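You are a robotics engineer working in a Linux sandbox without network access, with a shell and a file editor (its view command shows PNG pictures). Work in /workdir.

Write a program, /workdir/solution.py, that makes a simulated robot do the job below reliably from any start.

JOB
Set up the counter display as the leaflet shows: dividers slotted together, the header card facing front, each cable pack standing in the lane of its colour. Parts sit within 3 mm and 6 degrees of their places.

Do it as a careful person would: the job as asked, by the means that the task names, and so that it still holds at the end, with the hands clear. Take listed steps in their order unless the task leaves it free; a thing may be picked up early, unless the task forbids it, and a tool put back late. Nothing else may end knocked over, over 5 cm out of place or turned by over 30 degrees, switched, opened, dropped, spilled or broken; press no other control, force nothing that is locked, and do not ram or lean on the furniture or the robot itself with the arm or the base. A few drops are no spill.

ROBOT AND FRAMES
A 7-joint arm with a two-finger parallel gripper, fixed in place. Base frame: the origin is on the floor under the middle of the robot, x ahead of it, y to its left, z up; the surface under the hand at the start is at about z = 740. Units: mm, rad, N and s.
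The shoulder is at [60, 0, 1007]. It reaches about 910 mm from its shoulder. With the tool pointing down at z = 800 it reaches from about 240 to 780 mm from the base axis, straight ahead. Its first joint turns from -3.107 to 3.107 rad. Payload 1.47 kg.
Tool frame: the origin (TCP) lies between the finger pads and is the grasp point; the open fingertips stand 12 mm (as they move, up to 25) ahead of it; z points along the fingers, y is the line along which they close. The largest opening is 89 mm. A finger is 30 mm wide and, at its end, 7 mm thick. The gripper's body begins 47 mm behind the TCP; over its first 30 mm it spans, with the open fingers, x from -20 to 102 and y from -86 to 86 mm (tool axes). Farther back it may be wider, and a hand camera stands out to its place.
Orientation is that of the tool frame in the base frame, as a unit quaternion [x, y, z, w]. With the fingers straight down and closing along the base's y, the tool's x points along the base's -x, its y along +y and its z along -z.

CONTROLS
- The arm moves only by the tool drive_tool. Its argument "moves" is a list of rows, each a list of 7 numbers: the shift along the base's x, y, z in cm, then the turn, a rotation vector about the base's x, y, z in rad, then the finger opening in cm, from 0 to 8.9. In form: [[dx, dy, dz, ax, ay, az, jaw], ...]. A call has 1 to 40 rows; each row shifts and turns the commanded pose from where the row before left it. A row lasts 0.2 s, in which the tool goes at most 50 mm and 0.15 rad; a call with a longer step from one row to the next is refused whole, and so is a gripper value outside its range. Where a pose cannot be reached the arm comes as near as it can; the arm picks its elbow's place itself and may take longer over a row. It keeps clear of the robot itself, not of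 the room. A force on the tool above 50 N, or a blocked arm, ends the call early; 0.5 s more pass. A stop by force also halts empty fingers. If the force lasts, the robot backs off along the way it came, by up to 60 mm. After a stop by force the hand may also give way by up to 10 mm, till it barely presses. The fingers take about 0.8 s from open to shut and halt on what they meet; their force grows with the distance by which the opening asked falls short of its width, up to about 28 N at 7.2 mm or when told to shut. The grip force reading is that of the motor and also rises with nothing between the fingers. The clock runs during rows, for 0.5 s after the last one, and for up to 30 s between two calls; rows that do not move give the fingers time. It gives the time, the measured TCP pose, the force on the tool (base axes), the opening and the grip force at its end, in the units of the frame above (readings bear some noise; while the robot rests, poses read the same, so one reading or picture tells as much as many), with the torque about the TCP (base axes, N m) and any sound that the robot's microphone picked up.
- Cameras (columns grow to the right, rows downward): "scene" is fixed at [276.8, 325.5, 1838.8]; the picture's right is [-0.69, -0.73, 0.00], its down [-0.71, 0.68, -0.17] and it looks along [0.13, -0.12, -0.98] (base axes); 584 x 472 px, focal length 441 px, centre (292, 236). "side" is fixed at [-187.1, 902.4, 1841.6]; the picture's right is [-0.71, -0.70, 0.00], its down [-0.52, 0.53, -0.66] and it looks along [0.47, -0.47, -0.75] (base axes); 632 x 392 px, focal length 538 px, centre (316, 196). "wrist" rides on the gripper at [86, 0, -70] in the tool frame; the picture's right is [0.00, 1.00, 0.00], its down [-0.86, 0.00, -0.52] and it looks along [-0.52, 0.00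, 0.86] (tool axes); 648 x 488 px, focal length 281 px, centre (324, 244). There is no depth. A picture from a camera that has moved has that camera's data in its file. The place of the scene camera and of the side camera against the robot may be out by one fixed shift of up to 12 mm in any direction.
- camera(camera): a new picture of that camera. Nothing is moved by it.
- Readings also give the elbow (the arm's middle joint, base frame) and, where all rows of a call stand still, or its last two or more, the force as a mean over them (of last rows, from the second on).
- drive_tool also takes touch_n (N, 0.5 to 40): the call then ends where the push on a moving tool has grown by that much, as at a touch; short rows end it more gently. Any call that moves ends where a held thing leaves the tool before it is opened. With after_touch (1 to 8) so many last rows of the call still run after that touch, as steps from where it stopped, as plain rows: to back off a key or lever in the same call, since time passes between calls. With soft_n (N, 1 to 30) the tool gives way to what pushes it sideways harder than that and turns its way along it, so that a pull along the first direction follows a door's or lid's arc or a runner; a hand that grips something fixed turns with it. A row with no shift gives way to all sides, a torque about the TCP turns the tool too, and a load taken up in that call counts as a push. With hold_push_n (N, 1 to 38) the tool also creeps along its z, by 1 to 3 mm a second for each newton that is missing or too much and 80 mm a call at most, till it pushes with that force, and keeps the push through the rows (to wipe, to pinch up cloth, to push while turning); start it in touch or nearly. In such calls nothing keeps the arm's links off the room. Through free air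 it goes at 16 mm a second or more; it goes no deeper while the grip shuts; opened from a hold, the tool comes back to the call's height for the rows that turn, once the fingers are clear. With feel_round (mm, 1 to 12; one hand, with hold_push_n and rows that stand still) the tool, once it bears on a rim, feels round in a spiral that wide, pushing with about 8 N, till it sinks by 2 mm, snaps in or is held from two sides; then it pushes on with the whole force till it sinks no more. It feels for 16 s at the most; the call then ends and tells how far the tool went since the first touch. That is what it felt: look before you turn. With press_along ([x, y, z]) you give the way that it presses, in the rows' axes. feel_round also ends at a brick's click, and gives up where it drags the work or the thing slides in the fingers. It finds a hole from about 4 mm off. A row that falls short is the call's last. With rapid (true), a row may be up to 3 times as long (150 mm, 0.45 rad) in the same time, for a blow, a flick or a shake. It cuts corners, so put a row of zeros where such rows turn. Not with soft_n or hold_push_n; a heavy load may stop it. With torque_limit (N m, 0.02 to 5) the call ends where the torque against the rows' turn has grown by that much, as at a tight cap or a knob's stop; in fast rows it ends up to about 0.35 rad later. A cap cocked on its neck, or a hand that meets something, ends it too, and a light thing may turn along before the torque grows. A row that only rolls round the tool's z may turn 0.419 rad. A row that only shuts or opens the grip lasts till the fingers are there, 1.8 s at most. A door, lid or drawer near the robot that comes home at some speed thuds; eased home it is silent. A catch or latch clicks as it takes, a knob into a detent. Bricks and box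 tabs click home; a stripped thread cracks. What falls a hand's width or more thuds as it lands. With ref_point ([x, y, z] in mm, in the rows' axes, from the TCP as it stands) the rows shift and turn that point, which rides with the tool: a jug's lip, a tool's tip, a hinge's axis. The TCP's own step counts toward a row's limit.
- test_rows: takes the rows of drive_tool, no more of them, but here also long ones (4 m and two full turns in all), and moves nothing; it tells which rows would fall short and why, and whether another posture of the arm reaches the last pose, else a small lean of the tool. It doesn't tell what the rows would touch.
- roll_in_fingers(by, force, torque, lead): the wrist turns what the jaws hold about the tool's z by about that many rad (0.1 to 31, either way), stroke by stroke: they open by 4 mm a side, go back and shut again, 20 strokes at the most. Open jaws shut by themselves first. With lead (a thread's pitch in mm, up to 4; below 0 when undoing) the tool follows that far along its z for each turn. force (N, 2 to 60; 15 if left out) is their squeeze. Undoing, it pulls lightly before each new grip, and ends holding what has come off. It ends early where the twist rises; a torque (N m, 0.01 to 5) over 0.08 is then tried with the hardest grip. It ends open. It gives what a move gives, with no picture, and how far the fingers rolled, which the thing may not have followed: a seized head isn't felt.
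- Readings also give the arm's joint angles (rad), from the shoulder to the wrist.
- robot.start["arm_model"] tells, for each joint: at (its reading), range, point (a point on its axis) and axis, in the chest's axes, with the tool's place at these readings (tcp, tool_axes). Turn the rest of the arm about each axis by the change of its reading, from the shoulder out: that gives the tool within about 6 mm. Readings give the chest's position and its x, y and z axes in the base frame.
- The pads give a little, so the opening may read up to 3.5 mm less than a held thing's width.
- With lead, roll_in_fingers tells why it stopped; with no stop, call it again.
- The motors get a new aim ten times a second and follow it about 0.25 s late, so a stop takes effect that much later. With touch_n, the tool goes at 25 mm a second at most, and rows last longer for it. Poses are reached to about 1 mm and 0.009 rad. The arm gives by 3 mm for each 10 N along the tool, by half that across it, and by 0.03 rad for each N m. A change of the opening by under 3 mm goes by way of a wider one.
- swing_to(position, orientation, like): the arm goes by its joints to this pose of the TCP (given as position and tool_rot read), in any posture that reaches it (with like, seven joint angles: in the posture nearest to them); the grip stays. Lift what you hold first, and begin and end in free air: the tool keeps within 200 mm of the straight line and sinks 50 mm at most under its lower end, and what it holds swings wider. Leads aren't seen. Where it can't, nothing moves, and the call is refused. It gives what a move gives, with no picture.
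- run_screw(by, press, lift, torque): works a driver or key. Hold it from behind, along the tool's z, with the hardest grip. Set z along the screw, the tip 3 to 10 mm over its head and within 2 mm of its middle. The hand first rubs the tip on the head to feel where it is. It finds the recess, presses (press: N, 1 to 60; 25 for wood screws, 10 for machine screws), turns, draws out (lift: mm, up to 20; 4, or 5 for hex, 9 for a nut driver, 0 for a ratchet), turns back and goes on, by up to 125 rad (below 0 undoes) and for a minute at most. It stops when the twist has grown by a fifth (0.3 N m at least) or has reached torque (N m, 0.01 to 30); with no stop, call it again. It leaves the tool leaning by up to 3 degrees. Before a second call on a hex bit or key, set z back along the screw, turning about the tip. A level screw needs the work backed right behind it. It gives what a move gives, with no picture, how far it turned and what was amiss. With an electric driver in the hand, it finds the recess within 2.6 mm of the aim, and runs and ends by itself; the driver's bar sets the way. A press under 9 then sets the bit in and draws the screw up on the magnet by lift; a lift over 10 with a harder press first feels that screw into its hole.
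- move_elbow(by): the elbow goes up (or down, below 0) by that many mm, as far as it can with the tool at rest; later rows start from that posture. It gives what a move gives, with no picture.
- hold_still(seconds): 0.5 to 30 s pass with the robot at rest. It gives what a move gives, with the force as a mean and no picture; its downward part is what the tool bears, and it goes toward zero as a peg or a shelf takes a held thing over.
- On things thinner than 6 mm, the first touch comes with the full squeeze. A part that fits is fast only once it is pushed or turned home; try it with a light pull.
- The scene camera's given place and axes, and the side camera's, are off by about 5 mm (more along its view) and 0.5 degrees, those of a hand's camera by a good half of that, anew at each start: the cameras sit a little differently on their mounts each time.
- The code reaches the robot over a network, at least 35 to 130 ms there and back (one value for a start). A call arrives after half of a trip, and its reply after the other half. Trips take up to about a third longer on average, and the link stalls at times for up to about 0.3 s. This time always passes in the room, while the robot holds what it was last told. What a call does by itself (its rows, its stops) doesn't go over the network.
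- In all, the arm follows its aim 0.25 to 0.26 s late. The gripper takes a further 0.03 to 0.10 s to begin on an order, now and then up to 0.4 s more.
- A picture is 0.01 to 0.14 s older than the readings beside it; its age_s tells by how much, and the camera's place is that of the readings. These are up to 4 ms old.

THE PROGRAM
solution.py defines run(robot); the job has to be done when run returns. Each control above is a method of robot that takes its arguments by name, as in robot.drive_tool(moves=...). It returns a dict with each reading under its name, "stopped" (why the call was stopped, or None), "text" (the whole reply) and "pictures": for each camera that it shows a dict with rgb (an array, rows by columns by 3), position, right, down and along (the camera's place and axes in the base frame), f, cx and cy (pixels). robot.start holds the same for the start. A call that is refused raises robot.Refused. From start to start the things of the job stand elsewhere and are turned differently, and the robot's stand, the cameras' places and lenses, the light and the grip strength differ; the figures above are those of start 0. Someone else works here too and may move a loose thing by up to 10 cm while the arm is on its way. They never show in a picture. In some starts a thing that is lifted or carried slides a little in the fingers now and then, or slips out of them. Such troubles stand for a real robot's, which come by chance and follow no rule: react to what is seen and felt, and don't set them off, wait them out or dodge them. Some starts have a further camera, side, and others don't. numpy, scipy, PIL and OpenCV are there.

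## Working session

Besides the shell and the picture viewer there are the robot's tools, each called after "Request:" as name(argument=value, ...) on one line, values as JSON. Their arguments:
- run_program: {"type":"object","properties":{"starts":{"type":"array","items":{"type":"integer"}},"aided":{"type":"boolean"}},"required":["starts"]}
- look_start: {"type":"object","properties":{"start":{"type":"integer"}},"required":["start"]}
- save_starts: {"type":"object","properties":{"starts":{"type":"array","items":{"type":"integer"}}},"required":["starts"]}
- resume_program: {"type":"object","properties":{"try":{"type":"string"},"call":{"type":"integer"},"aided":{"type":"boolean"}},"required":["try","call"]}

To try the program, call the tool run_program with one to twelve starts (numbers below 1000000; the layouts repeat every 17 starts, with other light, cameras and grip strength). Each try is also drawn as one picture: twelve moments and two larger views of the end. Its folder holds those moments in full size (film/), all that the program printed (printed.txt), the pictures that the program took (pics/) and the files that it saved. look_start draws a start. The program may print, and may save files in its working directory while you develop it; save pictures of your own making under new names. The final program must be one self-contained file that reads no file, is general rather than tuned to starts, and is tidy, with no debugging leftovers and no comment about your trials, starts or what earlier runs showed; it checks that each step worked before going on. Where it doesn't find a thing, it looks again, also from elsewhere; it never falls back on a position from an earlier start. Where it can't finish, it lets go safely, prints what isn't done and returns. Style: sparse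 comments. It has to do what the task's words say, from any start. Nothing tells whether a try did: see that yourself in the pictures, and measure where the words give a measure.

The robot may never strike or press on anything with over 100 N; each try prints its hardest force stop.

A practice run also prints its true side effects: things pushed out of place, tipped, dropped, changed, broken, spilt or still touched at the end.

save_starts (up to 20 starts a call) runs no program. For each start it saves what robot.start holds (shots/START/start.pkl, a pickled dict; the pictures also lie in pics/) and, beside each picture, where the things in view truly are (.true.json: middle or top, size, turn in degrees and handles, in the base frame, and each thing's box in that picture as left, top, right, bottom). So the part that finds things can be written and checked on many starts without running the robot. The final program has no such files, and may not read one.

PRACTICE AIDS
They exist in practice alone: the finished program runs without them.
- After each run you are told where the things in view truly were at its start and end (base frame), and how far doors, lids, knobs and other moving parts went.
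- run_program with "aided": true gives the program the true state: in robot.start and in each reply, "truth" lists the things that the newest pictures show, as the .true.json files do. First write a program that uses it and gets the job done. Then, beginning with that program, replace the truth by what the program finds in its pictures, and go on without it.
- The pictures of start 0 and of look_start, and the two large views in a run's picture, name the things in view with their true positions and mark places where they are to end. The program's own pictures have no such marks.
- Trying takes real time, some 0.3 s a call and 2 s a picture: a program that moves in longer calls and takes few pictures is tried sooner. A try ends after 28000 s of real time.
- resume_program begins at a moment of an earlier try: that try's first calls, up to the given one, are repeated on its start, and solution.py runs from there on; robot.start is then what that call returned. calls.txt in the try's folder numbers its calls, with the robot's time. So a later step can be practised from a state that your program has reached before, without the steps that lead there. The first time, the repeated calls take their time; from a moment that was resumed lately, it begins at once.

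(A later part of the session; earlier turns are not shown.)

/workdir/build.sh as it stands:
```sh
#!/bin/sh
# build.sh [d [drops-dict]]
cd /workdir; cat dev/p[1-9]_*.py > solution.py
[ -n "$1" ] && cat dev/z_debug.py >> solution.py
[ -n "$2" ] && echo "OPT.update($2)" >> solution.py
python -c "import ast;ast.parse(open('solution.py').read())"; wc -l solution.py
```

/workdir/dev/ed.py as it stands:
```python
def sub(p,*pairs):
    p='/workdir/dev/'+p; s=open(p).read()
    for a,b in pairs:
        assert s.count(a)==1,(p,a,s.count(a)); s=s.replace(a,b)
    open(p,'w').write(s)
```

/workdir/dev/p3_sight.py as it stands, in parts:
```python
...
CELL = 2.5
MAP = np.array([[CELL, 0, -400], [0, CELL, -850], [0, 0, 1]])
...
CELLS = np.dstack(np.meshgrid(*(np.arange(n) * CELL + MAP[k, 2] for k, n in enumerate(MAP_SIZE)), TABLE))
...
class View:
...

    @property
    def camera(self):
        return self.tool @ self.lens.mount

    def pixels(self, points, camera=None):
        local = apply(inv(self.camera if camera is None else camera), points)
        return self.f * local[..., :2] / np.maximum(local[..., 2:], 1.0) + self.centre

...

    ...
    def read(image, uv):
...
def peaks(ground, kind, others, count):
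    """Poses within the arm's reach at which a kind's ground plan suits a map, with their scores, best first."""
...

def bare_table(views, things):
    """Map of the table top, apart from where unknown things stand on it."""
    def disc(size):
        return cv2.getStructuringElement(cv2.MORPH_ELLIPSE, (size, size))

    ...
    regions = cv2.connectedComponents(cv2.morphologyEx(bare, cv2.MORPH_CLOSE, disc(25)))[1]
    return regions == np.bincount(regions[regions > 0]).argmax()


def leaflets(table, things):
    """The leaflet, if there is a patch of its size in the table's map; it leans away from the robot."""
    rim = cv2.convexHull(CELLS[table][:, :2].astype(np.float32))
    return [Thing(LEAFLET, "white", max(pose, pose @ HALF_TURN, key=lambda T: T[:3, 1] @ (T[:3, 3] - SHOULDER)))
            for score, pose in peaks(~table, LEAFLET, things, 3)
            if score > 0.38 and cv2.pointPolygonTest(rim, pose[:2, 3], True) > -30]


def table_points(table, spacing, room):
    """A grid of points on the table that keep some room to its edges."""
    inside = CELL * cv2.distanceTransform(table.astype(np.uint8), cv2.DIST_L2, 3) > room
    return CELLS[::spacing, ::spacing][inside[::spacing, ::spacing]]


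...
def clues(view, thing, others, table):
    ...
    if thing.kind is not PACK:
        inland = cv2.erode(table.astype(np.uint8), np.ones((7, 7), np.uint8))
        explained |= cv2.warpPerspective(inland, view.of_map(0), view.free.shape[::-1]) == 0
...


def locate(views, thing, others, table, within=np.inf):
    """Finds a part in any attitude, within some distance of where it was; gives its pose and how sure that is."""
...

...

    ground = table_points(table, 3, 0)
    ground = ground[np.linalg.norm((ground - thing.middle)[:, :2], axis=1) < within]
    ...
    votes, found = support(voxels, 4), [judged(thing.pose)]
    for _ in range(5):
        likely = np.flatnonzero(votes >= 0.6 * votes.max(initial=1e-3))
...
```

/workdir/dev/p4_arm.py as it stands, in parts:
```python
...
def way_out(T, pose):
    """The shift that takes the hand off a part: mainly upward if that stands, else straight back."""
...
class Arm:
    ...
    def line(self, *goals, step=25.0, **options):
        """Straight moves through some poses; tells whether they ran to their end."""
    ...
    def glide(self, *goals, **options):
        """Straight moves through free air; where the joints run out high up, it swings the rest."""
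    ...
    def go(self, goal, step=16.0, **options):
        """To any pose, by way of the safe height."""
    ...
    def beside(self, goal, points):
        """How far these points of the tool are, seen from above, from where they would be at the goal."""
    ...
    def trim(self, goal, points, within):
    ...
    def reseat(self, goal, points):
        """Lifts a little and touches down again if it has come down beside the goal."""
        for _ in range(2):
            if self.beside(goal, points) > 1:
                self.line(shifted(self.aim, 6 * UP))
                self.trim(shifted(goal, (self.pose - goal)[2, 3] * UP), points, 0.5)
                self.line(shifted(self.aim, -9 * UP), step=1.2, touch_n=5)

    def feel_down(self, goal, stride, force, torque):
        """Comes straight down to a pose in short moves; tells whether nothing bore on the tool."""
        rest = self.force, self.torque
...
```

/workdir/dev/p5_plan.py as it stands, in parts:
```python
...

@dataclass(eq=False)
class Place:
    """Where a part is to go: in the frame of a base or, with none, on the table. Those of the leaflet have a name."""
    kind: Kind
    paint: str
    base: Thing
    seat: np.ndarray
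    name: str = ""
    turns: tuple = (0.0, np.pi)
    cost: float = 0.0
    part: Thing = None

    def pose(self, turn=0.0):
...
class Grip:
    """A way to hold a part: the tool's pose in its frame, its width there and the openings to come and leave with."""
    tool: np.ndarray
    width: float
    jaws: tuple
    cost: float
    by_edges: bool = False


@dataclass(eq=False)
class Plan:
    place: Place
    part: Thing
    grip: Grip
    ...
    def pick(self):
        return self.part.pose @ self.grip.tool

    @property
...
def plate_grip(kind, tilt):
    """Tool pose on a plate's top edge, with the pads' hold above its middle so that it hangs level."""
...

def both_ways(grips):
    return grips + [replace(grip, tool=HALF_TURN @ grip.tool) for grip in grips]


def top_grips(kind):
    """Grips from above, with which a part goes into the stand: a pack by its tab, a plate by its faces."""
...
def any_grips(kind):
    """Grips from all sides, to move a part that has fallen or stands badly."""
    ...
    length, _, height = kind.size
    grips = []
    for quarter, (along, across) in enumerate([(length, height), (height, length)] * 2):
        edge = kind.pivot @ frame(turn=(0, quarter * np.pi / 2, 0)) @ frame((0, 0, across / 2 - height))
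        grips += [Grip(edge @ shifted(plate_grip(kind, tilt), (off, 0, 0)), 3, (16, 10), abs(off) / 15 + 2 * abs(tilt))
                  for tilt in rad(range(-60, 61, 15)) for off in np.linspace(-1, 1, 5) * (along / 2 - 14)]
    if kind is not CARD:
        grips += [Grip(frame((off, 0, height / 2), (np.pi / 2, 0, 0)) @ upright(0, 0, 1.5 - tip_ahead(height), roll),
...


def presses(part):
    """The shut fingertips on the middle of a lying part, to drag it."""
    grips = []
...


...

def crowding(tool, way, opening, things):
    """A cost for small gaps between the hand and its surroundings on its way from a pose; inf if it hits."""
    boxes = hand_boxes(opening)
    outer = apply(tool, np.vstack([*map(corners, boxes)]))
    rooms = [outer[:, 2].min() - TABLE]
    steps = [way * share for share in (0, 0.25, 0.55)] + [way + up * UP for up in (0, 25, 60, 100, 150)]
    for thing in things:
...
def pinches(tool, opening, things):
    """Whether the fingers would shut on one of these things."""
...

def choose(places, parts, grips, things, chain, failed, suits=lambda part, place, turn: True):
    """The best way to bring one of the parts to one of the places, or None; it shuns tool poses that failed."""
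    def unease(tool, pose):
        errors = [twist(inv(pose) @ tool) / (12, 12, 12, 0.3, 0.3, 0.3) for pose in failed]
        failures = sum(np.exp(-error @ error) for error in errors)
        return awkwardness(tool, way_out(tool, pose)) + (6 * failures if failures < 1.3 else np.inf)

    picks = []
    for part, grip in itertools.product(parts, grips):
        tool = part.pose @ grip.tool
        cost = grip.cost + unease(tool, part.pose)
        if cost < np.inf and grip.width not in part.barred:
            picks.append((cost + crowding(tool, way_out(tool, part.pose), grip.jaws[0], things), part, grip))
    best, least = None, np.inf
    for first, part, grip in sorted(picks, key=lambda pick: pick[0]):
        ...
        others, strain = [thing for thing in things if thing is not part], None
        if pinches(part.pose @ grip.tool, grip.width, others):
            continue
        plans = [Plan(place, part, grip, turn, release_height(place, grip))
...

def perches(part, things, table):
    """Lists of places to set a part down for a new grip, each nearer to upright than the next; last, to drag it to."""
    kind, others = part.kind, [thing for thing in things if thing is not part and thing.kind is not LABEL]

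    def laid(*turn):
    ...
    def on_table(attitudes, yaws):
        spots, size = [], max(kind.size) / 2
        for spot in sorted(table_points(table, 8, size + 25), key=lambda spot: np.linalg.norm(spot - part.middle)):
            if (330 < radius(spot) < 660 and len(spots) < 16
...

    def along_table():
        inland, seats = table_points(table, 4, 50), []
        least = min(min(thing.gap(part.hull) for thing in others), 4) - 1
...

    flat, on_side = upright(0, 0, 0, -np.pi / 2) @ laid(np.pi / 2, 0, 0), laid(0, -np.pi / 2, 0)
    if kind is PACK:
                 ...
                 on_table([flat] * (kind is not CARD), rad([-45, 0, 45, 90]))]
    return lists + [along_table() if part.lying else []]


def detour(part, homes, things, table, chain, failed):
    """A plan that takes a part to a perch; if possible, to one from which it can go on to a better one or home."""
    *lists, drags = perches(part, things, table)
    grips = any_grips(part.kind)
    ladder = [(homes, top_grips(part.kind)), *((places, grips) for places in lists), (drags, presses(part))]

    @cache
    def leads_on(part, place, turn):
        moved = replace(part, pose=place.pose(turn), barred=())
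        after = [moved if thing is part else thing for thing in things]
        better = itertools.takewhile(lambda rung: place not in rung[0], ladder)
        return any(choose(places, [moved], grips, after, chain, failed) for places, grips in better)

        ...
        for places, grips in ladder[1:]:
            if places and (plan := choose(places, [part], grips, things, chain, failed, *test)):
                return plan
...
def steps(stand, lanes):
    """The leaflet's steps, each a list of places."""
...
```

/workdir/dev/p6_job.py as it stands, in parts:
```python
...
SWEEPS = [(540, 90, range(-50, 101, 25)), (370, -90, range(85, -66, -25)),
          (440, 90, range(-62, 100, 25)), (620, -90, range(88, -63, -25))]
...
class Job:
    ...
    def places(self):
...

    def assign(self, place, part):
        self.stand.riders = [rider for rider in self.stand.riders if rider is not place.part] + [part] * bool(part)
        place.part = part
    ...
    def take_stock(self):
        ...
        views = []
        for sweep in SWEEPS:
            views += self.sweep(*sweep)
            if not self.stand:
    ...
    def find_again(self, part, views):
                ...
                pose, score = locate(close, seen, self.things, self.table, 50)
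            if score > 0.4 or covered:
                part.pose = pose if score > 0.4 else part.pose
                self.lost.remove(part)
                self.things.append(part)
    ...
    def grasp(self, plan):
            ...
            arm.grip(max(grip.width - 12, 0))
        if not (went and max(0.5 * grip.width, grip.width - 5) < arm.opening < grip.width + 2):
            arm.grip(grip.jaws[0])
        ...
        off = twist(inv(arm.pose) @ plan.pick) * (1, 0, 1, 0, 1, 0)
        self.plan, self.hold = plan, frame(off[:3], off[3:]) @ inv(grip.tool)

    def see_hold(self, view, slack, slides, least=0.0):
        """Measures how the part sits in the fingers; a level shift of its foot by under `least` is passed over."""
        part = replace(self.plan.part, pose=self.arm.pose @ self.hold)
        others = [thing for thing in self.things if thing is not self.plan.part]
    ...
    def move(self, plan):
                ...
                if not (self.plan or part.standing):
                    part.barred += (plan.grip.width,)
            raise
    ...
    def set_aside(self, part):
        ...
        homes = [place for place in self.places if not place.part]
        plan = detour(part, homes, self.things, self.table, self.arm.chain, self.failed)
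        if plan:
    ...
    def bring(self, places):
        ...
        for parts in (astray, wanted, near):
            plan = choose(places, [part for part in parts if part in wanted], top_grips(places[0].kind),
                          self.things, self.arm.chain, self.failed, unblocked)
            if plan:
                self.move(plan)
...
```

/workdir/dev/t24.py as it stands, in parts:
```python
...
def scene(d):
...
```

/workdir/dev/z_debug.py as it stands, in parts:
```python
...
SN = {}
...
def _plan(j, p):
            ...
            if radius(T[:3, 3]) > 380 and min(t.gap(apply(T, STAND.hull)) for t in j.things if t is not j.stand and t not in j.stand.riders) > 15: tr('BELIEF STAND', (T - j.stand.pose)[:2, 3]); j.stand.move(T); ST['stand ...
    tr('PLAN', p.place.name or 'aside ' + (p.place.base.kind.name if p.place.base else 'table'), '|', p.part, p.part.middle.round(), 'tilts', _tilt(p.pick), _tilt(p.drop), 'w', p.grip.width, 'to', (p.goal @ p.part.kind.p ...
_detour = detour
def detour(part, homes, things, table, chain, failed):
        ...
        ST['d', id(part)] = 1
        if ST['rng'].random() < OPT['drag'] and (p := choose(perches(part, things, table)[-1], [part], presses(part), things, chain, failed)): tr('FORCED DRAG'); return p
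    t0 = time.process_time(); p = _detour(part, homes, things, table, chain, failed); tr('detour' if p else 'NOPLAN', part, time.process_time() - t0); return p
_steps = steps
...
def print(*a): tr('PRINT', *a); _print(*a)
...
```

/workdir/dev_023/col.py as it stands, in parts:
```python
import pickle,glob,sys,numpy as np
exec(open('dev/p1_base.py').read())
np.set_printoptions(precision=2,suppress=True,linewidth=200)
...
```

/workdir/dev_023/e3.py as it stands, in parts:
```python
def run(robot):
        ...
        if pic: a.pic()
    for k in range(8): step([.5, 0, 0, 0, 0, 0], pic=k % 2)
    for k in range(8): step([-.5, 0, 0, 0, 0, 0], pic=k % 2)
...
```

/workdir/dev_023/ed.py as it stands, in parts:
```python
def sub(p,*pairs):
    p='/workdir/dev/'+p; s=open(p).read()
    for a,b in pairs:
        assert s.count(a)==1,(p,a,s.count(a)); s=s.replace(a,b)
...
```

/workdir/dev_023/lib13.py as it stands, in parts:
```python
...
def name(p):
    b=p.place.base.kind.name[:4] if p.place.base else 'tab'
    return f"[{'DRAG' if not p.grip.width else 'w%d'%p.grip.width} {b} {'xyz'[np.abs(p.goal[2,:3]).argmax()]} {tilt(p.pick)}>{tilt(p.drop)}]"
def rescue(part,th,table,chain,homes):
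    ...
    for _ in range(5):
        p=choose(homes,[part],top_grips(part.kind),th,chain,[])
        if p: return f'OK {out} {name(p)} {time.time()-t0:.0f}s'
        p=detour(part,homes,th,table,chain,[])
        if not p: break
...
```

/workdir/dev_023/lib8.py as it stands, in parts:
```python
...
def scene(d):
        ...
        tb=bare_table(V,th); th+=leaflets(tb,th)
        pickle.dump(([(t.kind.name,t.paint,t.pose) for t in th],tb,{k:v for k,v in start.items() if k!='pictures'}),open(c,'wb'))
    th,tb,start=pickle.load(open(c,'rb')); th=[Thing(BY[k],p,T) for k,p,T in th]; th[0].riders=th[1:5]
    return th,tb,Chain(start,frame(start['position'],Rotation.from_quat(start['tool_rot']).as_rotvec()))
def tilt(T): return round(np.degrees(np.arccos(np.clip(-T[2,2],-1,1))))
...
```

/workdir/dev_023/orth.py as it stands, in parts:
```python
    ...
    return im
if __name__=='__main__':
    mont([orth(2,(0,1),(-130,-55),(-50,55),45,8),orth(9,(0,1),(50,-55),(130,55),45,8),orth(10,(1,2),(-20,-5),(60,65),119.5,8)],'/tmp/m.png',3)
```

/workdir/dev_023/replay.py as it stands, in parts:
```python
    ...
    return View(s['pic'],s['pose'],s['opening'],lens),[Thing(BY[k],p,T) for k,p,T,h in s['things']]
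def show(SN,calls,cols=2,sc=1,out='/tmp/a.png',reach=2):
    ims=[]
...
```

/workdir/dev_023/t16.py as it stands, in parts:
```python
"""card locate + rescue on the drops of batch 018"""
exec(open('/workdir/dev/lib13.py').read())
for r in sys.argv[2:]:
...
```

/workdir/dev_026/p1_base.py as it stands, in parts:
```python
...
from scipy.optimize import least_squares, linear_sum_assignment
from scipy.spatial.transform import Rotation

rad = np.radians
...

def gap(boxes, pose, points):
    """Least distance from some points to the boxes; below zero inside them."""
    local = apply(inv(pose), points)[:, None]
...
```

View /workdir/start0/pics/000_side.png

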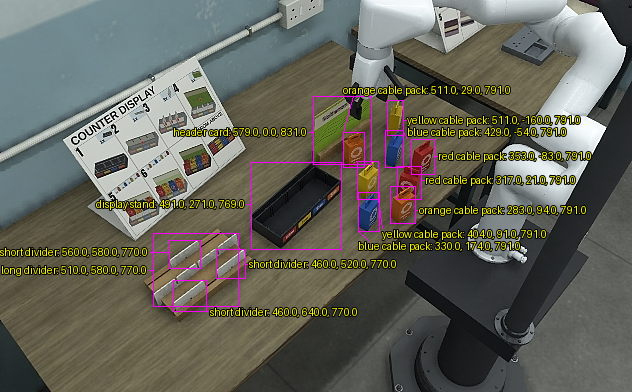

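```bash
cd /workdir; cat dev/t16.py; cat > dev/t30.py <<'E'
exec(open('/workdir/dev/lib13.py').read())
def plan_view(th,table,extra=()):
    im=np.dstack([table*150+40]*3).astype(np.uint8)
    for t in [*th,*extra]:
        if t.kind is LABEL: continue
        p=((t.hull[:,:2]-MAP[:2,2])/CELL).astype(np.int32)
        cv2.polylines(im,[cv2.convexHull(p)],True,(0,160,0) if t.kind is CARD else (200,0,0),1)
    return np.ascontiguousarray(im[100:760,130:600].transpose(1,0,2)[::-1,::-1])
if __name__=='__main__':
    ims=[]
    for s,c in ((217,141),(218,192),(220,140)):
        d=f'028_start{s}'; _,table,chain=scene(d); SN=replay(d); v,th=state(SN[near(SN,c)])
        card=[t for t in th if t.kind is CARD][0]
        pickle.dump([(t.kind.name,t.paint,t.pose) for t in th],open(f'/tmp/cs_{s}.pkl','wb'))
        ims+=[cv2.resize(around(v,card.middle,(420,300),1,[card]),(560,400)),cv2.resize(plan_view(th,table),(560,400))]
    mont(ims,'/tmp/a.png',2,1)
E
time python dev/t30.py
```

```text
"""card locate + rescue on the drops of batch 018"""
exec(open('/workdir/dev/lib13.py').read())
for r in sys.argv[2:]:
    S,before,p,q=pickle.load(open(f'/tmp/cards/{r}.pkl','rb')); _,table,chain=scene(f'018_start{r}')
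    V=[state(s)[0] for s in S[:4]]; th=state(S[0])[1]; b=state(before)[1]; card=[t for t in b if t.kind is CARD][0]
    held=[T for k,pt,T,h in before['things'] if h]
    t0=time.time(); pose,score=locate(V,card,th,table); t1=time.time()-t0; card.pose=pose
    tr=[t for s in S[:4] for t in s['truth'] if t['name']=='header card'][0]
    print(r,round(score,2),f'{t1:.0f}s',(tr['centre']-card.middle).round(1),tr['tilt'],round(np.degrees(np.arccos(pose[2,2]))),tr['yaw'],round(np.degrees(np.arctan2(pose[1,0],pose[0,0]))),round(measure(V,card,th)[1],2),end=' ')
    th.append(card); pickle.dump([(t.kind.name,t.paint,t.pose) for t in th],open(f'/tmp/cards/th{r}.pkl','wb'))
    print(rescue(card,th,table,chain,steps(th[0],COLOURS)[2]) if sys.argv[1]=='r' else '',flush=True)
real	0m57.643s
user	1m2.206s
sys	0m1.628s
```

View /tmp/a.png

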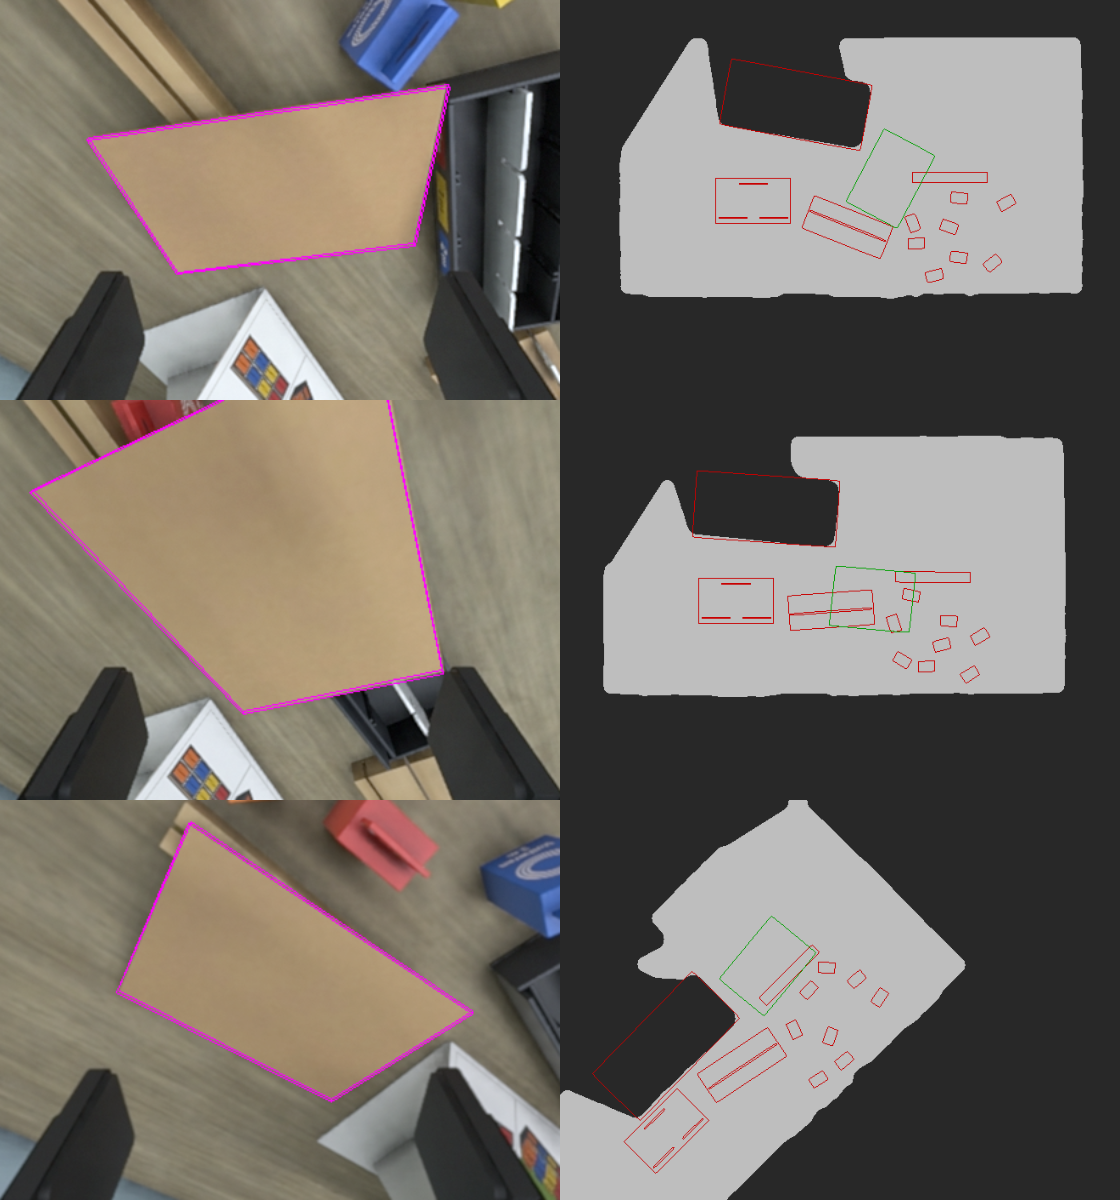

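```bash
cd /workdir; cp -r dev dev_028 2>/dev/null; cat > /tmp/e1.py <<'E'
exec(open('dev/ed.py').read())
sub('p1_base.py',("from scipy.spatial.transform import Rotation\n","from scipy.spatial import ConvexHull\nfrom scipy.spatial.transform import Rotation\n"))
sub('p3_sight.py',
('''def bare_table(views, things):
    """Map of the table top, apart from where unknown things stand on it."""
''','''class Table:
    """`bare` is a map of the table top, apart from where unknown things stand on it."""

    def __init__(self, bare):
        self.bare, self.sides = bare, ConvexHull(CELLS[bare][:, :2]).equations
        self.room = CELL * cv2.distanceTransform(bare.astype(np.uint8), cv2.DIST_L2, 3)

    def points(self, spacing, room):
        """A grid of points on it that keep some room to its edges."""
        return CELLS[::spacing, ::spacing][self.room[::spacing, ::spacing] > room]

    def beyond(self, points):
        """How far some points are outside its outline, seen from above."""
        return (points[..., :2] @ self.sides[:, :2].T + self.sides[:, 2]).max(-1)


def bare_table(views, things):
'''),
("    return regions == np.bincount(regions[regions > 0]).argmax()\n","    return Table(regions == np.bincount(regions[regions > 0]).argmax())\n"),
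('''    rim = cv2.convexHull(CELLS[table][:, :2].astype(np.float32))
''',''),
('''            for score, pose in peaks(~table, LEAFLET, things, 3)
            if score > 0.38 and cv2.pointPolygonTest(rim, pose[:2, 3], True) > -30]


def table_points(table, spacing, room):
    """A grid of points on the table that keep some room to its edges."""
    inside = CELL * cv2.distanceTransform(table.astype(np.uint8), cv2.DIST_L2, 3) > room
    return CELLS[::spacing, ::spacing][inside[::spacing, ::spacing]]
''','''            for score, pose in peaks(~table.bare, LEAFLET, things, 3) if score > 0.38 and table.beyond(pose[:3, 3]) < 30]
'''),
("cv2.erode(table.astype(np.uint8), np.ones((7, 7), np.uint8))","cv2.erode(table.bare.astype(np.uint8), np.ones((7, 7), np.uint8))"),
("ground = table_points(table, 3, 0)","ground = table.points(3, 0)"))
sub('p4_arm.py',
('''        for _ in range(2):
            if self.beside(goal, points) > 1:
                self.line(shifted(self.aim, 6 * UP))
                self.trim(shifted(goal, (self.pose - goal)[2, 3] * UP), points, 0.5)
                self.line(shifted(self.aim, -9 * UP), step=1.2, touch_n=5)
''','''        for _ in range(2):
            self.grip(self.jaw)
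            if self.beside(goal, points) < 1:
                break
            self.line(shifted(self.aim, 6 * UP))
            self.trim(shifted(goal, (self.pose - goal)[2, 3] * UP), points, 0.5)
            self.line(shifted(self.aim, -9 * UP), step=1.2, touch_n=5)
'''))
sub('p5_plan.py',
('''@dataclass(eq=False)
class Place:
''','''@dataclass(eq=False)
class Scene:
    """`failed` holds the tool poses at which a move went wrong."""
    things: list
    table: Table
    chain: Chain
    failed: list


@dataclass(eq=False)
class Place:
'''),
('''    """A way to hold a part: the tool's pose in its frame, its width there and the openings to come and leave with."""
''','''    """A way to hold a part: the tool's pose in its frame, its width there and the openings to come and leave with.

    Till the part is lifted, the tool may be `askew` to that pose, and the fingers then `gape` by some mm.
    """
'''),
('''    by_edges: bool = False
''','''    by_edges: bool = False
    askew: np.ndarray = None
    gape: float = 0.0

    def on(self, part):
        return part.pose @ (self.tool @ self.askew if self.gape else self.tool)
'''),
("        return self.part.pose @ self.grip.tool\n","        return self.grip.on(self.part)\n"),
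('''def both_ways(grips):
''','''def plate_edges(kind):
    """For each edge of a plate, the move that takes its top edge there, and how far along it the fingers can go."""
    length, _, height = kind.size
    return [(kind.pivot @ frame(turn=(0, quarter * np.pi / 2, 0)) @ frame((0, 0, across / 2 - height)), along / 2 - 14)
            for quarter, (along, across) in enumerate([(length, height), (height, length)] * 2)]


def both_ways(grips):
'''),
('''    grips = []
    for quarter, (along, across) in enumerate([(length, height), (height, length)] * 2):
        edge = kind.pivot @ frame(turn=(0, quarter * np.pi / 2, 0)) @ frame((0, 0, across / 2 - height))
        grips += [Grip(edge @ shifted(plate_grip(kind, tilt), (off, 0, 0)), 3, (16, 10), abs(off) / 15 + 2 * abs(tilt))
                  for tilt in rad(range(-60, 61, 15)) for off in np.linspace(-1, 1, 5) * (along / 2 - 14)]
''','''    grips = [Grip(edge @ shifted(plate_grip(kind, tilt), (off, 0, 0)), 3, (16, 10), abs(off) / 15 + 2 * abs(tilt))
             for edge, end in plate_edges(kind) for tilt in rad(range(-60, 61, 15)) for off in np.linspace(-end, end, 5)]
'''),
('''def presses(part):
''','''def pries(part):
    """Steep grips with one finger under an edge of the lying card, which swings into line as it is lifted."""
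    grips, top, bite = [], frame((0, 0, CARD.size[2])), 21
    for edge, end in plate_edges(CARD) if part.kind is CARD and part.lying else ():
        for off, heading, angle in grid(np.linspace(-end, end, 9), (0, np.pi), rad([25, 40, 55])):
            tool = hand((off, 0, tip_ahead(3) - bite), heading)
            gape, side = bite * np.tan(angle), np.sign(part.pose[2, 1])
            askew = inv(tool) @ frame(turn=(-side * angle, 0, 0)) @ shifted(tool, (0, side * (gape / 2 + 2), 0))
            grips.append(Grip(edge @ top @ tool, 3, (gape + 22, 10), abs(off) / 15 + 4 * angle, askew=askew, gape=gape))
    return grips


def presses(part):
'''),
('''def crowding(tool, way, opening, things):
''','''def crowding(tool, way, opening, things, table=None):
'''),
('''    rooms = [outer[:, 2].min() - TABLE]
''','''    rooms = [np.maximum(outer[:, 2] - TABLE, table.beyond(outer) if table else -np.inf).min()]
'''),
('''def choose(places, parts, grips, things, chain, failed, suits=lambda part, place, turn: True):
''','''def choose(places, parts, grips, scene, suits=lambda part, place, turn: True):
'''),
("for pose in failed]\n","for pose in scene.failed]\n"),
('''    picks = []
    for part, grip in itertools.product(parts, grips):
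        tool = part.pose @ grip.tool
        cost = grip.cost + unease(tool, part.pose)
        if cost < np.inf and grip.width not in part.barred:
            picks.append((cost + crowding(tool, way_out(tool, part.pose), grip.jaws[0], things), part, grip))
''','''    picks, things, chain = [], scene.things, scene.chain
    for part, grip in itertools.product(parts, grips):
        tool = grip.on(part)
        cost = grip.cost + unease(tool, part.pose)
        if cost < np.inf and part.barred.count(grip.width + grip.gape) <= (part.kind is CARD):
            cost += crowding(tool, way_out(tool, part.pose), grip.jaws[0], things, scene.table)
            picks.append((cost, part, grip))
'''),
("        if pinches(part.pose @ grip.tool, grip.width, others):\n","        if pinches(grip.on(part), grip.width + grip.gape, others):\n"),
('''def perches(part, things, table):
    """Lists of places to set a part down for a new grip, each nearer to upright than the next; last, to drag it to."""
    kind, others = part.kind, [thing for thing in things if thing is not part and thing.kind is not LABEL]
''','''def ways_to_edge(part, others, table):
    """Spots from which a flat part can be dragged on till it juts out over the table's edge, and how far that is."""
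    spots = table.points(4, 42)
    free = np.abs(radius(spots.T) - 530) < 260
    for thing in others:
        shut = (thing.hull[:, None] + part.middle - apply(part.pose, corners(part.kind.boxes[0]))).reshape(-1, 3)
        sides = ConvexHull(shut[:, :2]).equations
        free &= (spots[:, :2] @ sides[:, :2].T + sides[:, 2]).max(1) > 3
    spots = spots[free]
    ends = np.flatnonzero((table.beyond(spots) > -58) & (np.abs(radius(spots.T) - 520) < 130))
    tree = KDTree(spots)
    ways = dijkstra(tree.sparse_distance_matrix(tree, 15), indices=ends, min_only=True)
    return spots[ways < np.inf], ways[ways < np.inf]


def perches(part, scene):
    """Lists of places to set a part down for a new grip, each nearer to upright than the next; last, to drag it to."""
    kind, table = part.kind, scene.table
    others = [thing for thing in scene.things if thing is not part and thing.kind is not LABEL]
'''),
("sorted(table_points(table, 8, size + 25),","sorted(table.points(8, size + 25),"),
("inland, seats = table_points(table, 4, 50), []","inland, seats = table.points(4, 50), []"),
('''def detour(part, homes, things, table, chain, failed):
''','''def detour(part, homes, scene):
'''),
('''    *lists, drags = perches(part, things, table)
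    grips = any_grips(part.kind)
    ladder = [(homes, top_grips(part.kind)), *((places, grips) for places in lists), (drags, presses(part))]
''','''    *lists, drags = perches(part, scene)
    from_above, from_anywhere = top_grips(part.kind), any_grips(part.kind)
    ladder = [(homes, lambda part: from_above),
              *((places, lambda part: from_anywhere + pries(part)) for places in lists), (drags, presses)]
'''),
('''        after = [moved if thing is part else thing for thing in things]
''','''        after = replace(scene, things=[moved if thing is part else thing for thing in scene.things])
'''),
("choose(places, [moved], grips, after, chain, failed)","choose(places, [moved], grips(moved), after)"),
("choose(places, [part], grips, things, chain, failed, *test)","choose(places, [part], grips(part), scene, *test)"))
sub('p1_base.py',("from scipy.spatial import ConvexHull\n","from scipy.sparse.csgraph import dijkstra\nfrom scipy.spatial import ConvexHull, KDTree\n"))
sub('p6_job.py',
('''    def assign(self, place, part):
''','''    @property
    def scene(self):
        return Scene(self.things, self.table, self.arm.chain, self.failed)

    def assign(self, place, part):
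'''),
('''        for sweep in SWEEPS:
            pose, score = locate(''','''        for sweep, enough in zip(SWEEPS, (0.4, 0.35, 0.3, 0.25)):
            pose, score = locate('''),
('''            if score > 0.4 or covered:
                part.pose = pose if score > 0.4 else part.pose
''','''            if score > enough or covered:
                part.pose = pose if score > enough else part.pose
'''),
("< arm.opening < grip.width + 2):","< arm.opening < grip.width + 2 + 1.5 * grip.gape):"),
('''        self.plan, self.hold = plan, frame(off[:3], off[3:]) @ inv(grip.tool)
''','''        self.plan, self.hold = plan, frame(off[:3], off[3:]) @ inv(grip.tool)
        if grip.gape:
            swing = 2 * ((arm.aim @ self.hold @ part.kind.pivot)[:3, 3] - part.middle)
            arm.glide(shifted(arm.aim, 25 * UP), shifted(arm.aim, 15 * UP + swing), step=6)
'''),
("part.barred += (plan.grip.width,)","part.barred += (plan.grip.width + plan.grip.gape,)"),
("detour(part, homes, self.things, self.table, self.arm.chain, self.failed)","detour(part, homes, self.scene)"),
('''            plan = choose(places, [part for part in parts if part in wanted], top_grips(places[0].kind),
                          self.things, self.arm.chain, self.failed, unblocked)
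''','''            plan = choose(places, [part for part in parts if part in wanted], top_grips(places[0].kind),
                          self.scene, unblocked)
'''))
sub('lib8.py',("for t in th],tb,{k","for t in th],tb.bare,{k"),("return th,tb,Chain","return th,Table(tb),Chain"),("detour(part,homes,th,table,chain,[])","detour(part,homes,Scene(th,table,chain,[]))"))
sub('lib13.py',("top_grips(part.kind),th,chain,[])","top_grips(part.kind),Scene(th,table,chain,[]))"),("detour(part,homes,th,table,chain,[])","detour(part,homes,Scene(th,table,chain,[]))"),("'w%d'%p.grip.width}","'w%d'%p.grip.width+'+%d'%p.grip.gape*bool(p.grip.gape)}"),("range(5):","range(8):"))
sub('z_debug.py',("def detour(part, homes, things, table, chain, failed):","def detour(part, homes, scene):"),("choose(perches(part, things, table)[-1], [part], presses(part), things, chain, failed)","choose(perches(part, scene)[-1], [part], presses(part), scene)"),("_detour(part, homes, things, table, chain, failed)","_detour(part, homes, scene)"),("'w', p.grip.width, 'to'","'w', p.grip.width, round(p.grip.gape), 'to'"))
sub('t30.py',("table*150","table.bare*150"))
E
python /tmp/e1.py && ./build.sh && cat > dev/t31.py <<'E'
"""rescue plans for recorded card drops"""
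exec(open('/workdir/dev/lib13.py').read())
for r in sys.argv[1:]:
    new=int(r)>200; _,table,chain=scene(f'028_start{r}' if new else f'018_start{r}')
    th=[Thing(BY[k],p,T) for k,p,T in pickle.load(open(f'/tmp/cs_{r}.pkl' if new else f'/tmp/cards/th{r}.pkl','rb'))]
    card=[t for t in th if t.kind is CARD][0]
    print(r,card.middle.round(),card.pose[2,:3].round(2),rescue(card,th,table,chain,steps(th[0],COLOURS)[2]),flush=True)
E
(python dev/t31.py 217 218 220 102 104 & python dev/t31.py 106 108 109 110 112 113; wait)
```

```text
1773 solution.py
106 [381. 408. 821.] [-0.27 -0.8   0.54] OK  [w3 stan z 61>10] 0s
217 [575.  76. 768.] [0.01 0.96 0.29] OK [w3+17 hold z 33>0] [w3 stan z 10>10] 2s
218 [515. 129. 826.] [0.21 0.97 0.1 ] OK  [w3 stan z 88>20] 1s
108 [377. 521. 799.] [ 0.01  0.99 -0.12] OK [w3+17 stan x 51>0] [w3 stan z 50>40] 3s
109 [573.  28. 799.] [0.26 0.91 0.34] OK  [w3 stan z 66>20] 0s
110 [513. -63. 816.] [-0.    0.47  0.88] OK  [w3 stan z 30>10] 0s
220 [612. 438. 769.] [-0.03  0.96  0.27] OK [w3+29 hold z 19>0] [w3 stan z 10>10] 2s
102 [579.  -0. 829.] [0.   0.01 1.  ] OK  [w3 stan z 10>10] 0s
104 [581. -45. 830.] [ 0.   -0.01  1.  ] OK  [w3 stan z 10>10] 0s
112 [652. 370. 763.] [-0.   -0.97 -0.24] FAIL [DRAG tab y 0>14][DRAG tab y 20>20][DRAG tab y 20>20][DRAG tab y 20>20][DRAG tab y 20>20][DRAG tab y 20>20][DRAG tab y 20>20][DRAG tab y 20>20] 147s
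113 [609. 201. 807.] [-0.    0.63  0.78] OK  [w3 stan z 40>10] 0s
```

```bash
cd /workdir; python - <<'E'
exec(open('dev/ed.py').read())
sub('p6_job.py',("2 * ((arm.aim @ self.hold @ part.kind.pivot)[:3, 3] - part.middle)","2 * (part.middle - (arm.aim @ self.hold @ part.kind.pivot)[:3, 3])"))
E
cat > dev/t32.py <<'E'
__name__='x'
exec(open('/workdir/dev/t30.py').read())
def case(r):
    new=int(r)>200; _,table,chain=scene(f'028_start{r}' if new else f'018_start{r}')
    th=[Thing(BY[k],p,T) for k,p,T in pickle.load(open(f'/tmp/cs_{r}.pkl' if new else f'/tmp/cards/th{r}.pkl','rb'))]
    return [t for t in th if t.kind is CARD][0],Scene(th,table,chain,[])
def section(p,th):
    im=np.full((400,560,3),255,np.uint8); x=p.pick[:3,0]; u=np.cross(UP,x); u/=np.linalg.norm(u)
    def dr(pts,c):
        q=np.c_[280+1.5*(pts-p.pick[:3,3])@u,370-1.5*(pts[:,2]-TABLE)].astype(np.int32); cv2.polylines(im,[cv2.convexHull(q)],True,c,1)
    cv2.line(im,(0,370),(560,370),(0,0,0))
    for b in hand_boxes(p.grip.jaws[0]): dr(apply(p.pick,corners(b)),(0,0,200))
    for b in finger_boxes(3+p.grip.gape)[[0,5]]: dr(apply(p.pick,corners(b)),(255,0,255))
    for t in th:
        h=t.hull; h=h[np.abs((h-p.pick[:3,3])@x)<40]
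        if len(h): dr(h,(0,160,0) if t.kind is CARD else (200,0,0))
    held=p.pick@inv(p.grip.tool); sw=2*(p.part.middle-(held@CARD.pivot)[:3,3]); dr(apply(shifted(held,sw+15*UP),CARD.hull),(150,150,150))
    return im
E
python - <<'E'
exec(open('/workdir/dev/t32.py').read())
ims=[]
for r in (217,220,108):
    card,sc=case(r); p=detour(card,steps(sc.things[0],COLOURS)[2],sc); ims.append(section(p,sc.things))
card,sc=case(112); ims.append(cv2.resize(plan_view(sc.things,sc.table),(560,400)))
mont(ims,'/tmp/a.png',2,1)
E
```

```text
(no output)
```

View /tmp/a.png

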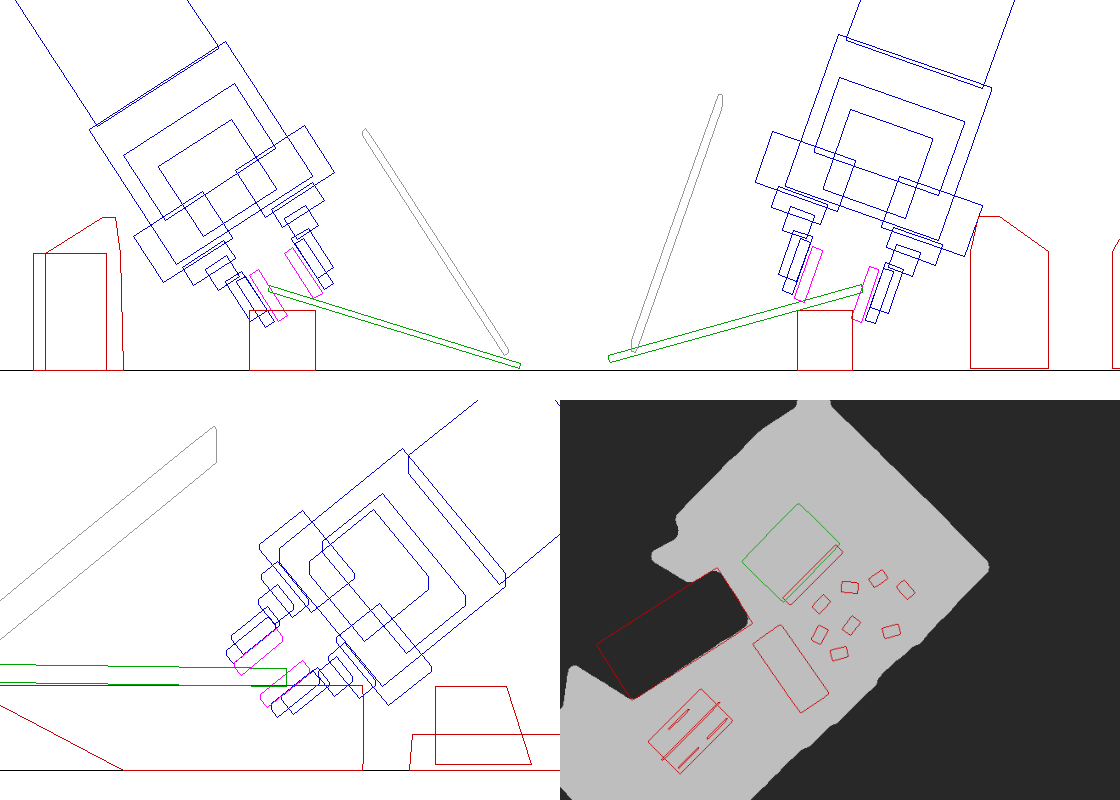

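```bash
cd /workdir; cat > /tmp/e2.py <<'E'
exec(open('dev/ed.py').read())
s=open('dev/p5_plan.py').read()
a=s.index('def ways_to_edge'); b=s.index('def perches')
s=s[:a]+'''def slides(part, others, table):
    """For each of many directions, the shifts by which a lying part can go that way."""
    inland = KDTree(table.points(4, 50)[:, :2])
    least = min(min(thing.gap(part.hull) for thing in others), 4) - 1

    def clear(shift):
        return min(thing.gap(part.hull + shift) for thing in others) >= least

    for angle in rad(range(0, 360, 20)):
        shifts = itertools.takewhile(clear, np.outer(range(10, 310, 10), (np.cos(angle), np.sin(angle), 0)))
        yield [shift for shift in shifts if inland.query((part.middle + shift)[:2])[0] < 8]


def overhangs(card, others, table):
    """Places to drag the lying card to so that an edge juts out: up its slope, or on the way to the table's edge."""
    flat, spots = CARD.levelled(card.pose, 0), table.points(4, 42)
    spots = spots[np.abs(radius(spots.T) - 540) < 270]
    for thing in others:
        shut = thing.hull[:, None] + card.middle - apply(flat, corners(CARD.boxes[0]))
        spots = spots[beyond(sides_of(shut.reshape(-1, 3)), spots) > 4]
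    ends = np.flatnonzero((beyond(table.sides, spots) > -60) & (np.abs(radius(spots.T) - 530) < 120))
    tree = KDTree(spots[:, :2])
    ways = np.append(dijkstra(tree.sparse_distance_matrix(tree, 15), indices=ends, min_only=True), np.inf)

    def to_go(shift):
        return ways[tree.query((card.middle + shift)[:2], distance_upper_bound=8)[1]]

    best = [min(reversed(shifts), key=to_go) for shifts in slides(card, others, table) if shifts]
    seats = [(shifted(flat, shift), 5 + to_go(shift) / 10) for shift in best if np.linalg.norm(shift) > 25]
    slope = UP - card.pose[2, 1] * card.pose[:3, 1]
    if np.linalg.norm(slope) > 0.08:
        seats.append((shifted(card.pose, 40 * slope / np.linalg.norm(slope)), 0))
    return [Place(CARD, card.paint, None, seat, turns=(0.0,), cost=cost) for seat, cost in seats if cost < np.inf]


'''+s[b:]
a=s.index('    def along_table'); b=s.index('    flat, on_side =')
s=s[:a]+s[b:]
open('dev/p5_plan.py','w').write(s)
sub('p5_plan.py',('''    return lists + [along_table() if part.lying else []]
''','''    if not part.lying:
        return lists + [[]]
    if kind is CARD:
        return lists + [overhangs(part, others, table)]
    seats = [shifted(part.pose, shift) for shifts in slides(part, others, table) for shift in shifts[5::6]]
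    return lists + [free(None, [kind.levelled(seat, 0) for seat in seats], turns=(0.0,))]
'''),("table.beyond(outer)","beyond(table.sides, outer)"))
sub('p3_sight.py',("ConvexHull(CELLS[bare][:, :2]).equations","sides_of(CELLS[bare])"),
('''
    def beyond(self, points):
        """How far some points are outside its outline, seen from above."""
        return (points[..., :2] @ self.sides[:, :2].T + self.sides[:, 2]).max(-1)
''',''),
('''            for score, pose in peaks(~table.bare, LEAFLET, things, 3) if score > 0.38 and table.beyond(pose[:3, 3]) < 30]
''','''            for score, pose in peaks(~table.bare, LEAFLET, things, 3)
            if score > 0.38 and beyond(table.sides, pose[:3, 3]) < 30]
'''))
sub('p1_base.py',('''def gap(boxes, pose, points):
''','''def sides_of(points):
    return ConvexHull(points[:, :2]).equations


def beyond(sides, points):
    """How far some points are outside the sides of an outline, seen from above."""
    return (points[..., :2] @ sides[:, :2].T + sides[:, 2]).max(-1)


def gap(boxes, pose, points):
'''))
E
python /tmp/e2.py; cat > dev/t33.py <<'E'
"""flat cards at random spots"""
exec(open('/workdir/dev/t32.py').read())
rng=np.random.default_rng(int(sys.argv[1]))
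for r in sys.argv[2:]:
    card,sc=case(r); th=sc.things; n=0
    while n<2:
        p=polar(rng.uniform(330,720),azimuth(th[0].middle)+rng.uniform(-.7,.3),TABLE)
        T=CARD.levelled(upright(*p,azimuth(p)+np.pi/2+rng.normal()*.4)@frame(turn=(rng.choice([-1,1])*np.pi/2,0,0))@inv(CARD.pivot),0); card.pose=T
        if min(t.gap(card.hull) for t in th if t is not card)>3 and min(card.gap(t.hull) for t in th if t is not card)>3 and beyond(sc.table.sides,p)<-30:
            n+=1; print(r,card.middle.round(),rescue(card,th,sc.table,sc.chain,steps(th[0],COLOURS)[2]),card.middle.round(),flush=True)
E
(timeout 500 python dev/t31.py 112 & timeout 500 python dev/t33.py 0 217 218 220 108 ; wait)
```

```text
112 [652. 370. 763.] [-0.   -0.97 -0.24] OK [DRAG tab y 0>0][w3+29 hold x 21>90][w3 hold z 0>90] [w3 stan z 10>10] 10s
217 [ 755. -131.  742.] OK [DRAG tab y 20>20][DRAG tab y 20>20][w3+9 hold z 65>0] [w3 stan z 10>10] 13s [579. -99. 832.]
217 [762. -36. 742.] OK [DRAG tab y 20>20][DRAG tab y 40>40][DRAG tab y 40>40][w3+9 hold x 65>90] [w3 stan z 55>35] 28s [ 579. -114.  864.]
218 [749. -68. 742.] OK [DRAG tab y 40>40][DRAG tab y 40>40][w3+9 hold x 65>90] [w3 stan z 80>10] 18s [580. -64. 864.]
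218 [735.  41. 742.] OK [DRAG tab y 20>20][DRAG tab y 20>20][w3+29 hold x 35>0] [w3 stan z 80>10] 9s [580. -64. 864.]
220 [138. 397. 742.] OK [w3+9 rack z 65>90] [w3 stan z 30>30] 4s [128. 736. 832.]
220 [151. 395. 742.] OK [w3 rack z 90>30] [w3 stan z 30>30] 2s [128. 736. 832.]
108 [457. 589. 742.] FAIL  1s [457. 589. 742.]
108 [460. 597. 742.] FAIL  1s [460. 597. 742.]
```

```bash
cd /workdir; ls runs/028_start217; tail -1 runs/028_start217/solution.py; python - <<'E'
exec(open('dev/ed.py').read())
sub('z_debug.py',("choose(perches(part, scene)[-1], [part]","choose([q for q in perches(part, scene)[-1] if q.cost or ST['rng'].random() < .3], [part]"))
E
for s in 217 218 219 220 221 222 223 224 225 226 227 228; do grep -E "INJECT|LOCATE|time" runs/028_start$s/trace.txt | sed -n '1p;2p;$p' | cut -c1-90 | tr '\n' ' '; echo; done
```

```text
calls.txt
film
film.png
mini.pkl
pics
printed.txt
rec.pkl
solution.py
trace.txt
OPT.update(drops={'header card':1},steps=[0,2,3,4],most=1,cap=1100,late=24,wall=1500)
101 INJECT 17 125 LOCATE header card 4 0.71 [574.5  76.8 767.8] up [ 2. 95. 30.] TRUE [ 2.5 -1.8 -0.8] 7 608 time 1502.30 405.60 
152 INJECT 16 176 LOCATE header card 4 0.65 [514.8 130.9 825.2] up [21. 97. 10.] TRUE [-1.8 -0.9  0.8] 8 663 time 1530.55 412.95 
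124 INJECT 16 146 LOCATE header card 4 0.70 [439.  393.1 796.1] up [ 0. 75. 66.] TRUE [-1.  -0.1  0.9] 4 689 time 1285.83 147.05 
102 INJECT 5 124 LOCATE header card 4 0.72 [613.  437.2 769.8] up [-3. 96. 27.] TRUE [-0.   0.8 -1.8] 7 618 time 1230.05 245.29 
102 INJECT 10 125 LOCATE header card 4 0.68 [580.9  33.2 829.7] up [ -0.  -0. 100.] TRUE [-0.9  0.8  1.3 482 time 945.16 87.57 
99 INJECT 21 122 LOCATE header card 4 0.71 [550.9 123.1 791.9] up [15. 91. 39.] TRUE [-0.9 -0.1  2.1] 6 424 time 881.51 83.79 
100 INJECT 22 123 LOCATE header card 4 0.70 [559.2 186.9 780.1] up [-0. 90. 43.] TRUE [ 0.8  1.1 -0.1] 6 516 time 937.25 92.27 
116 LOCATE header card 4 0.60 [515.5 374.1 831.5] up [ -0.   2. 100.] TRUE [-0.5 -0.1 -0.5 132 LOCATE header card 4 0.66 [515.3 373.8 830.3] up [ -0.   1. 100.] TRUE [-0.3  0.2  0.7 466 time 937.14 107.08 
125 INJECT 5 147 LOCATE header card 4 0.67 [590.  372.1 831.4] up [  0.   0. 100.] TRUE [-0.  -0.1 -0.4 440 time 856.10 81.15 
106 INJECT 15 129 LOCATE header card 4 0.61 [438.7 401.9 826.1] up [-18.  75.  64.] TRUE [ 0.3 -0.9 -0.1 586 time 1152.08 176.12 
107 INJECT 20 130 LOCATE header card 4 0.51 [426.7 497.  820.9] up [ 1. 34. 94.] TRUE [-0.7 -1.   1.1] 2 501 time 1013.17 117.24 
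103 INJECT 20 205 LOCATE header card 4 0.63 [ 578.7 -214.8  831.8] up [  0.   2. 100.] TRUE [ 0.3 -0.2 - 599 time 1127.65 122.22 
```

```bash
cd /workdir; ./build.sh d "drops={'header card':1},steps=[0,2],drag=.4,most=1,cap=800,late=24,wall=1100"
```

```text
1905 solution.py
```

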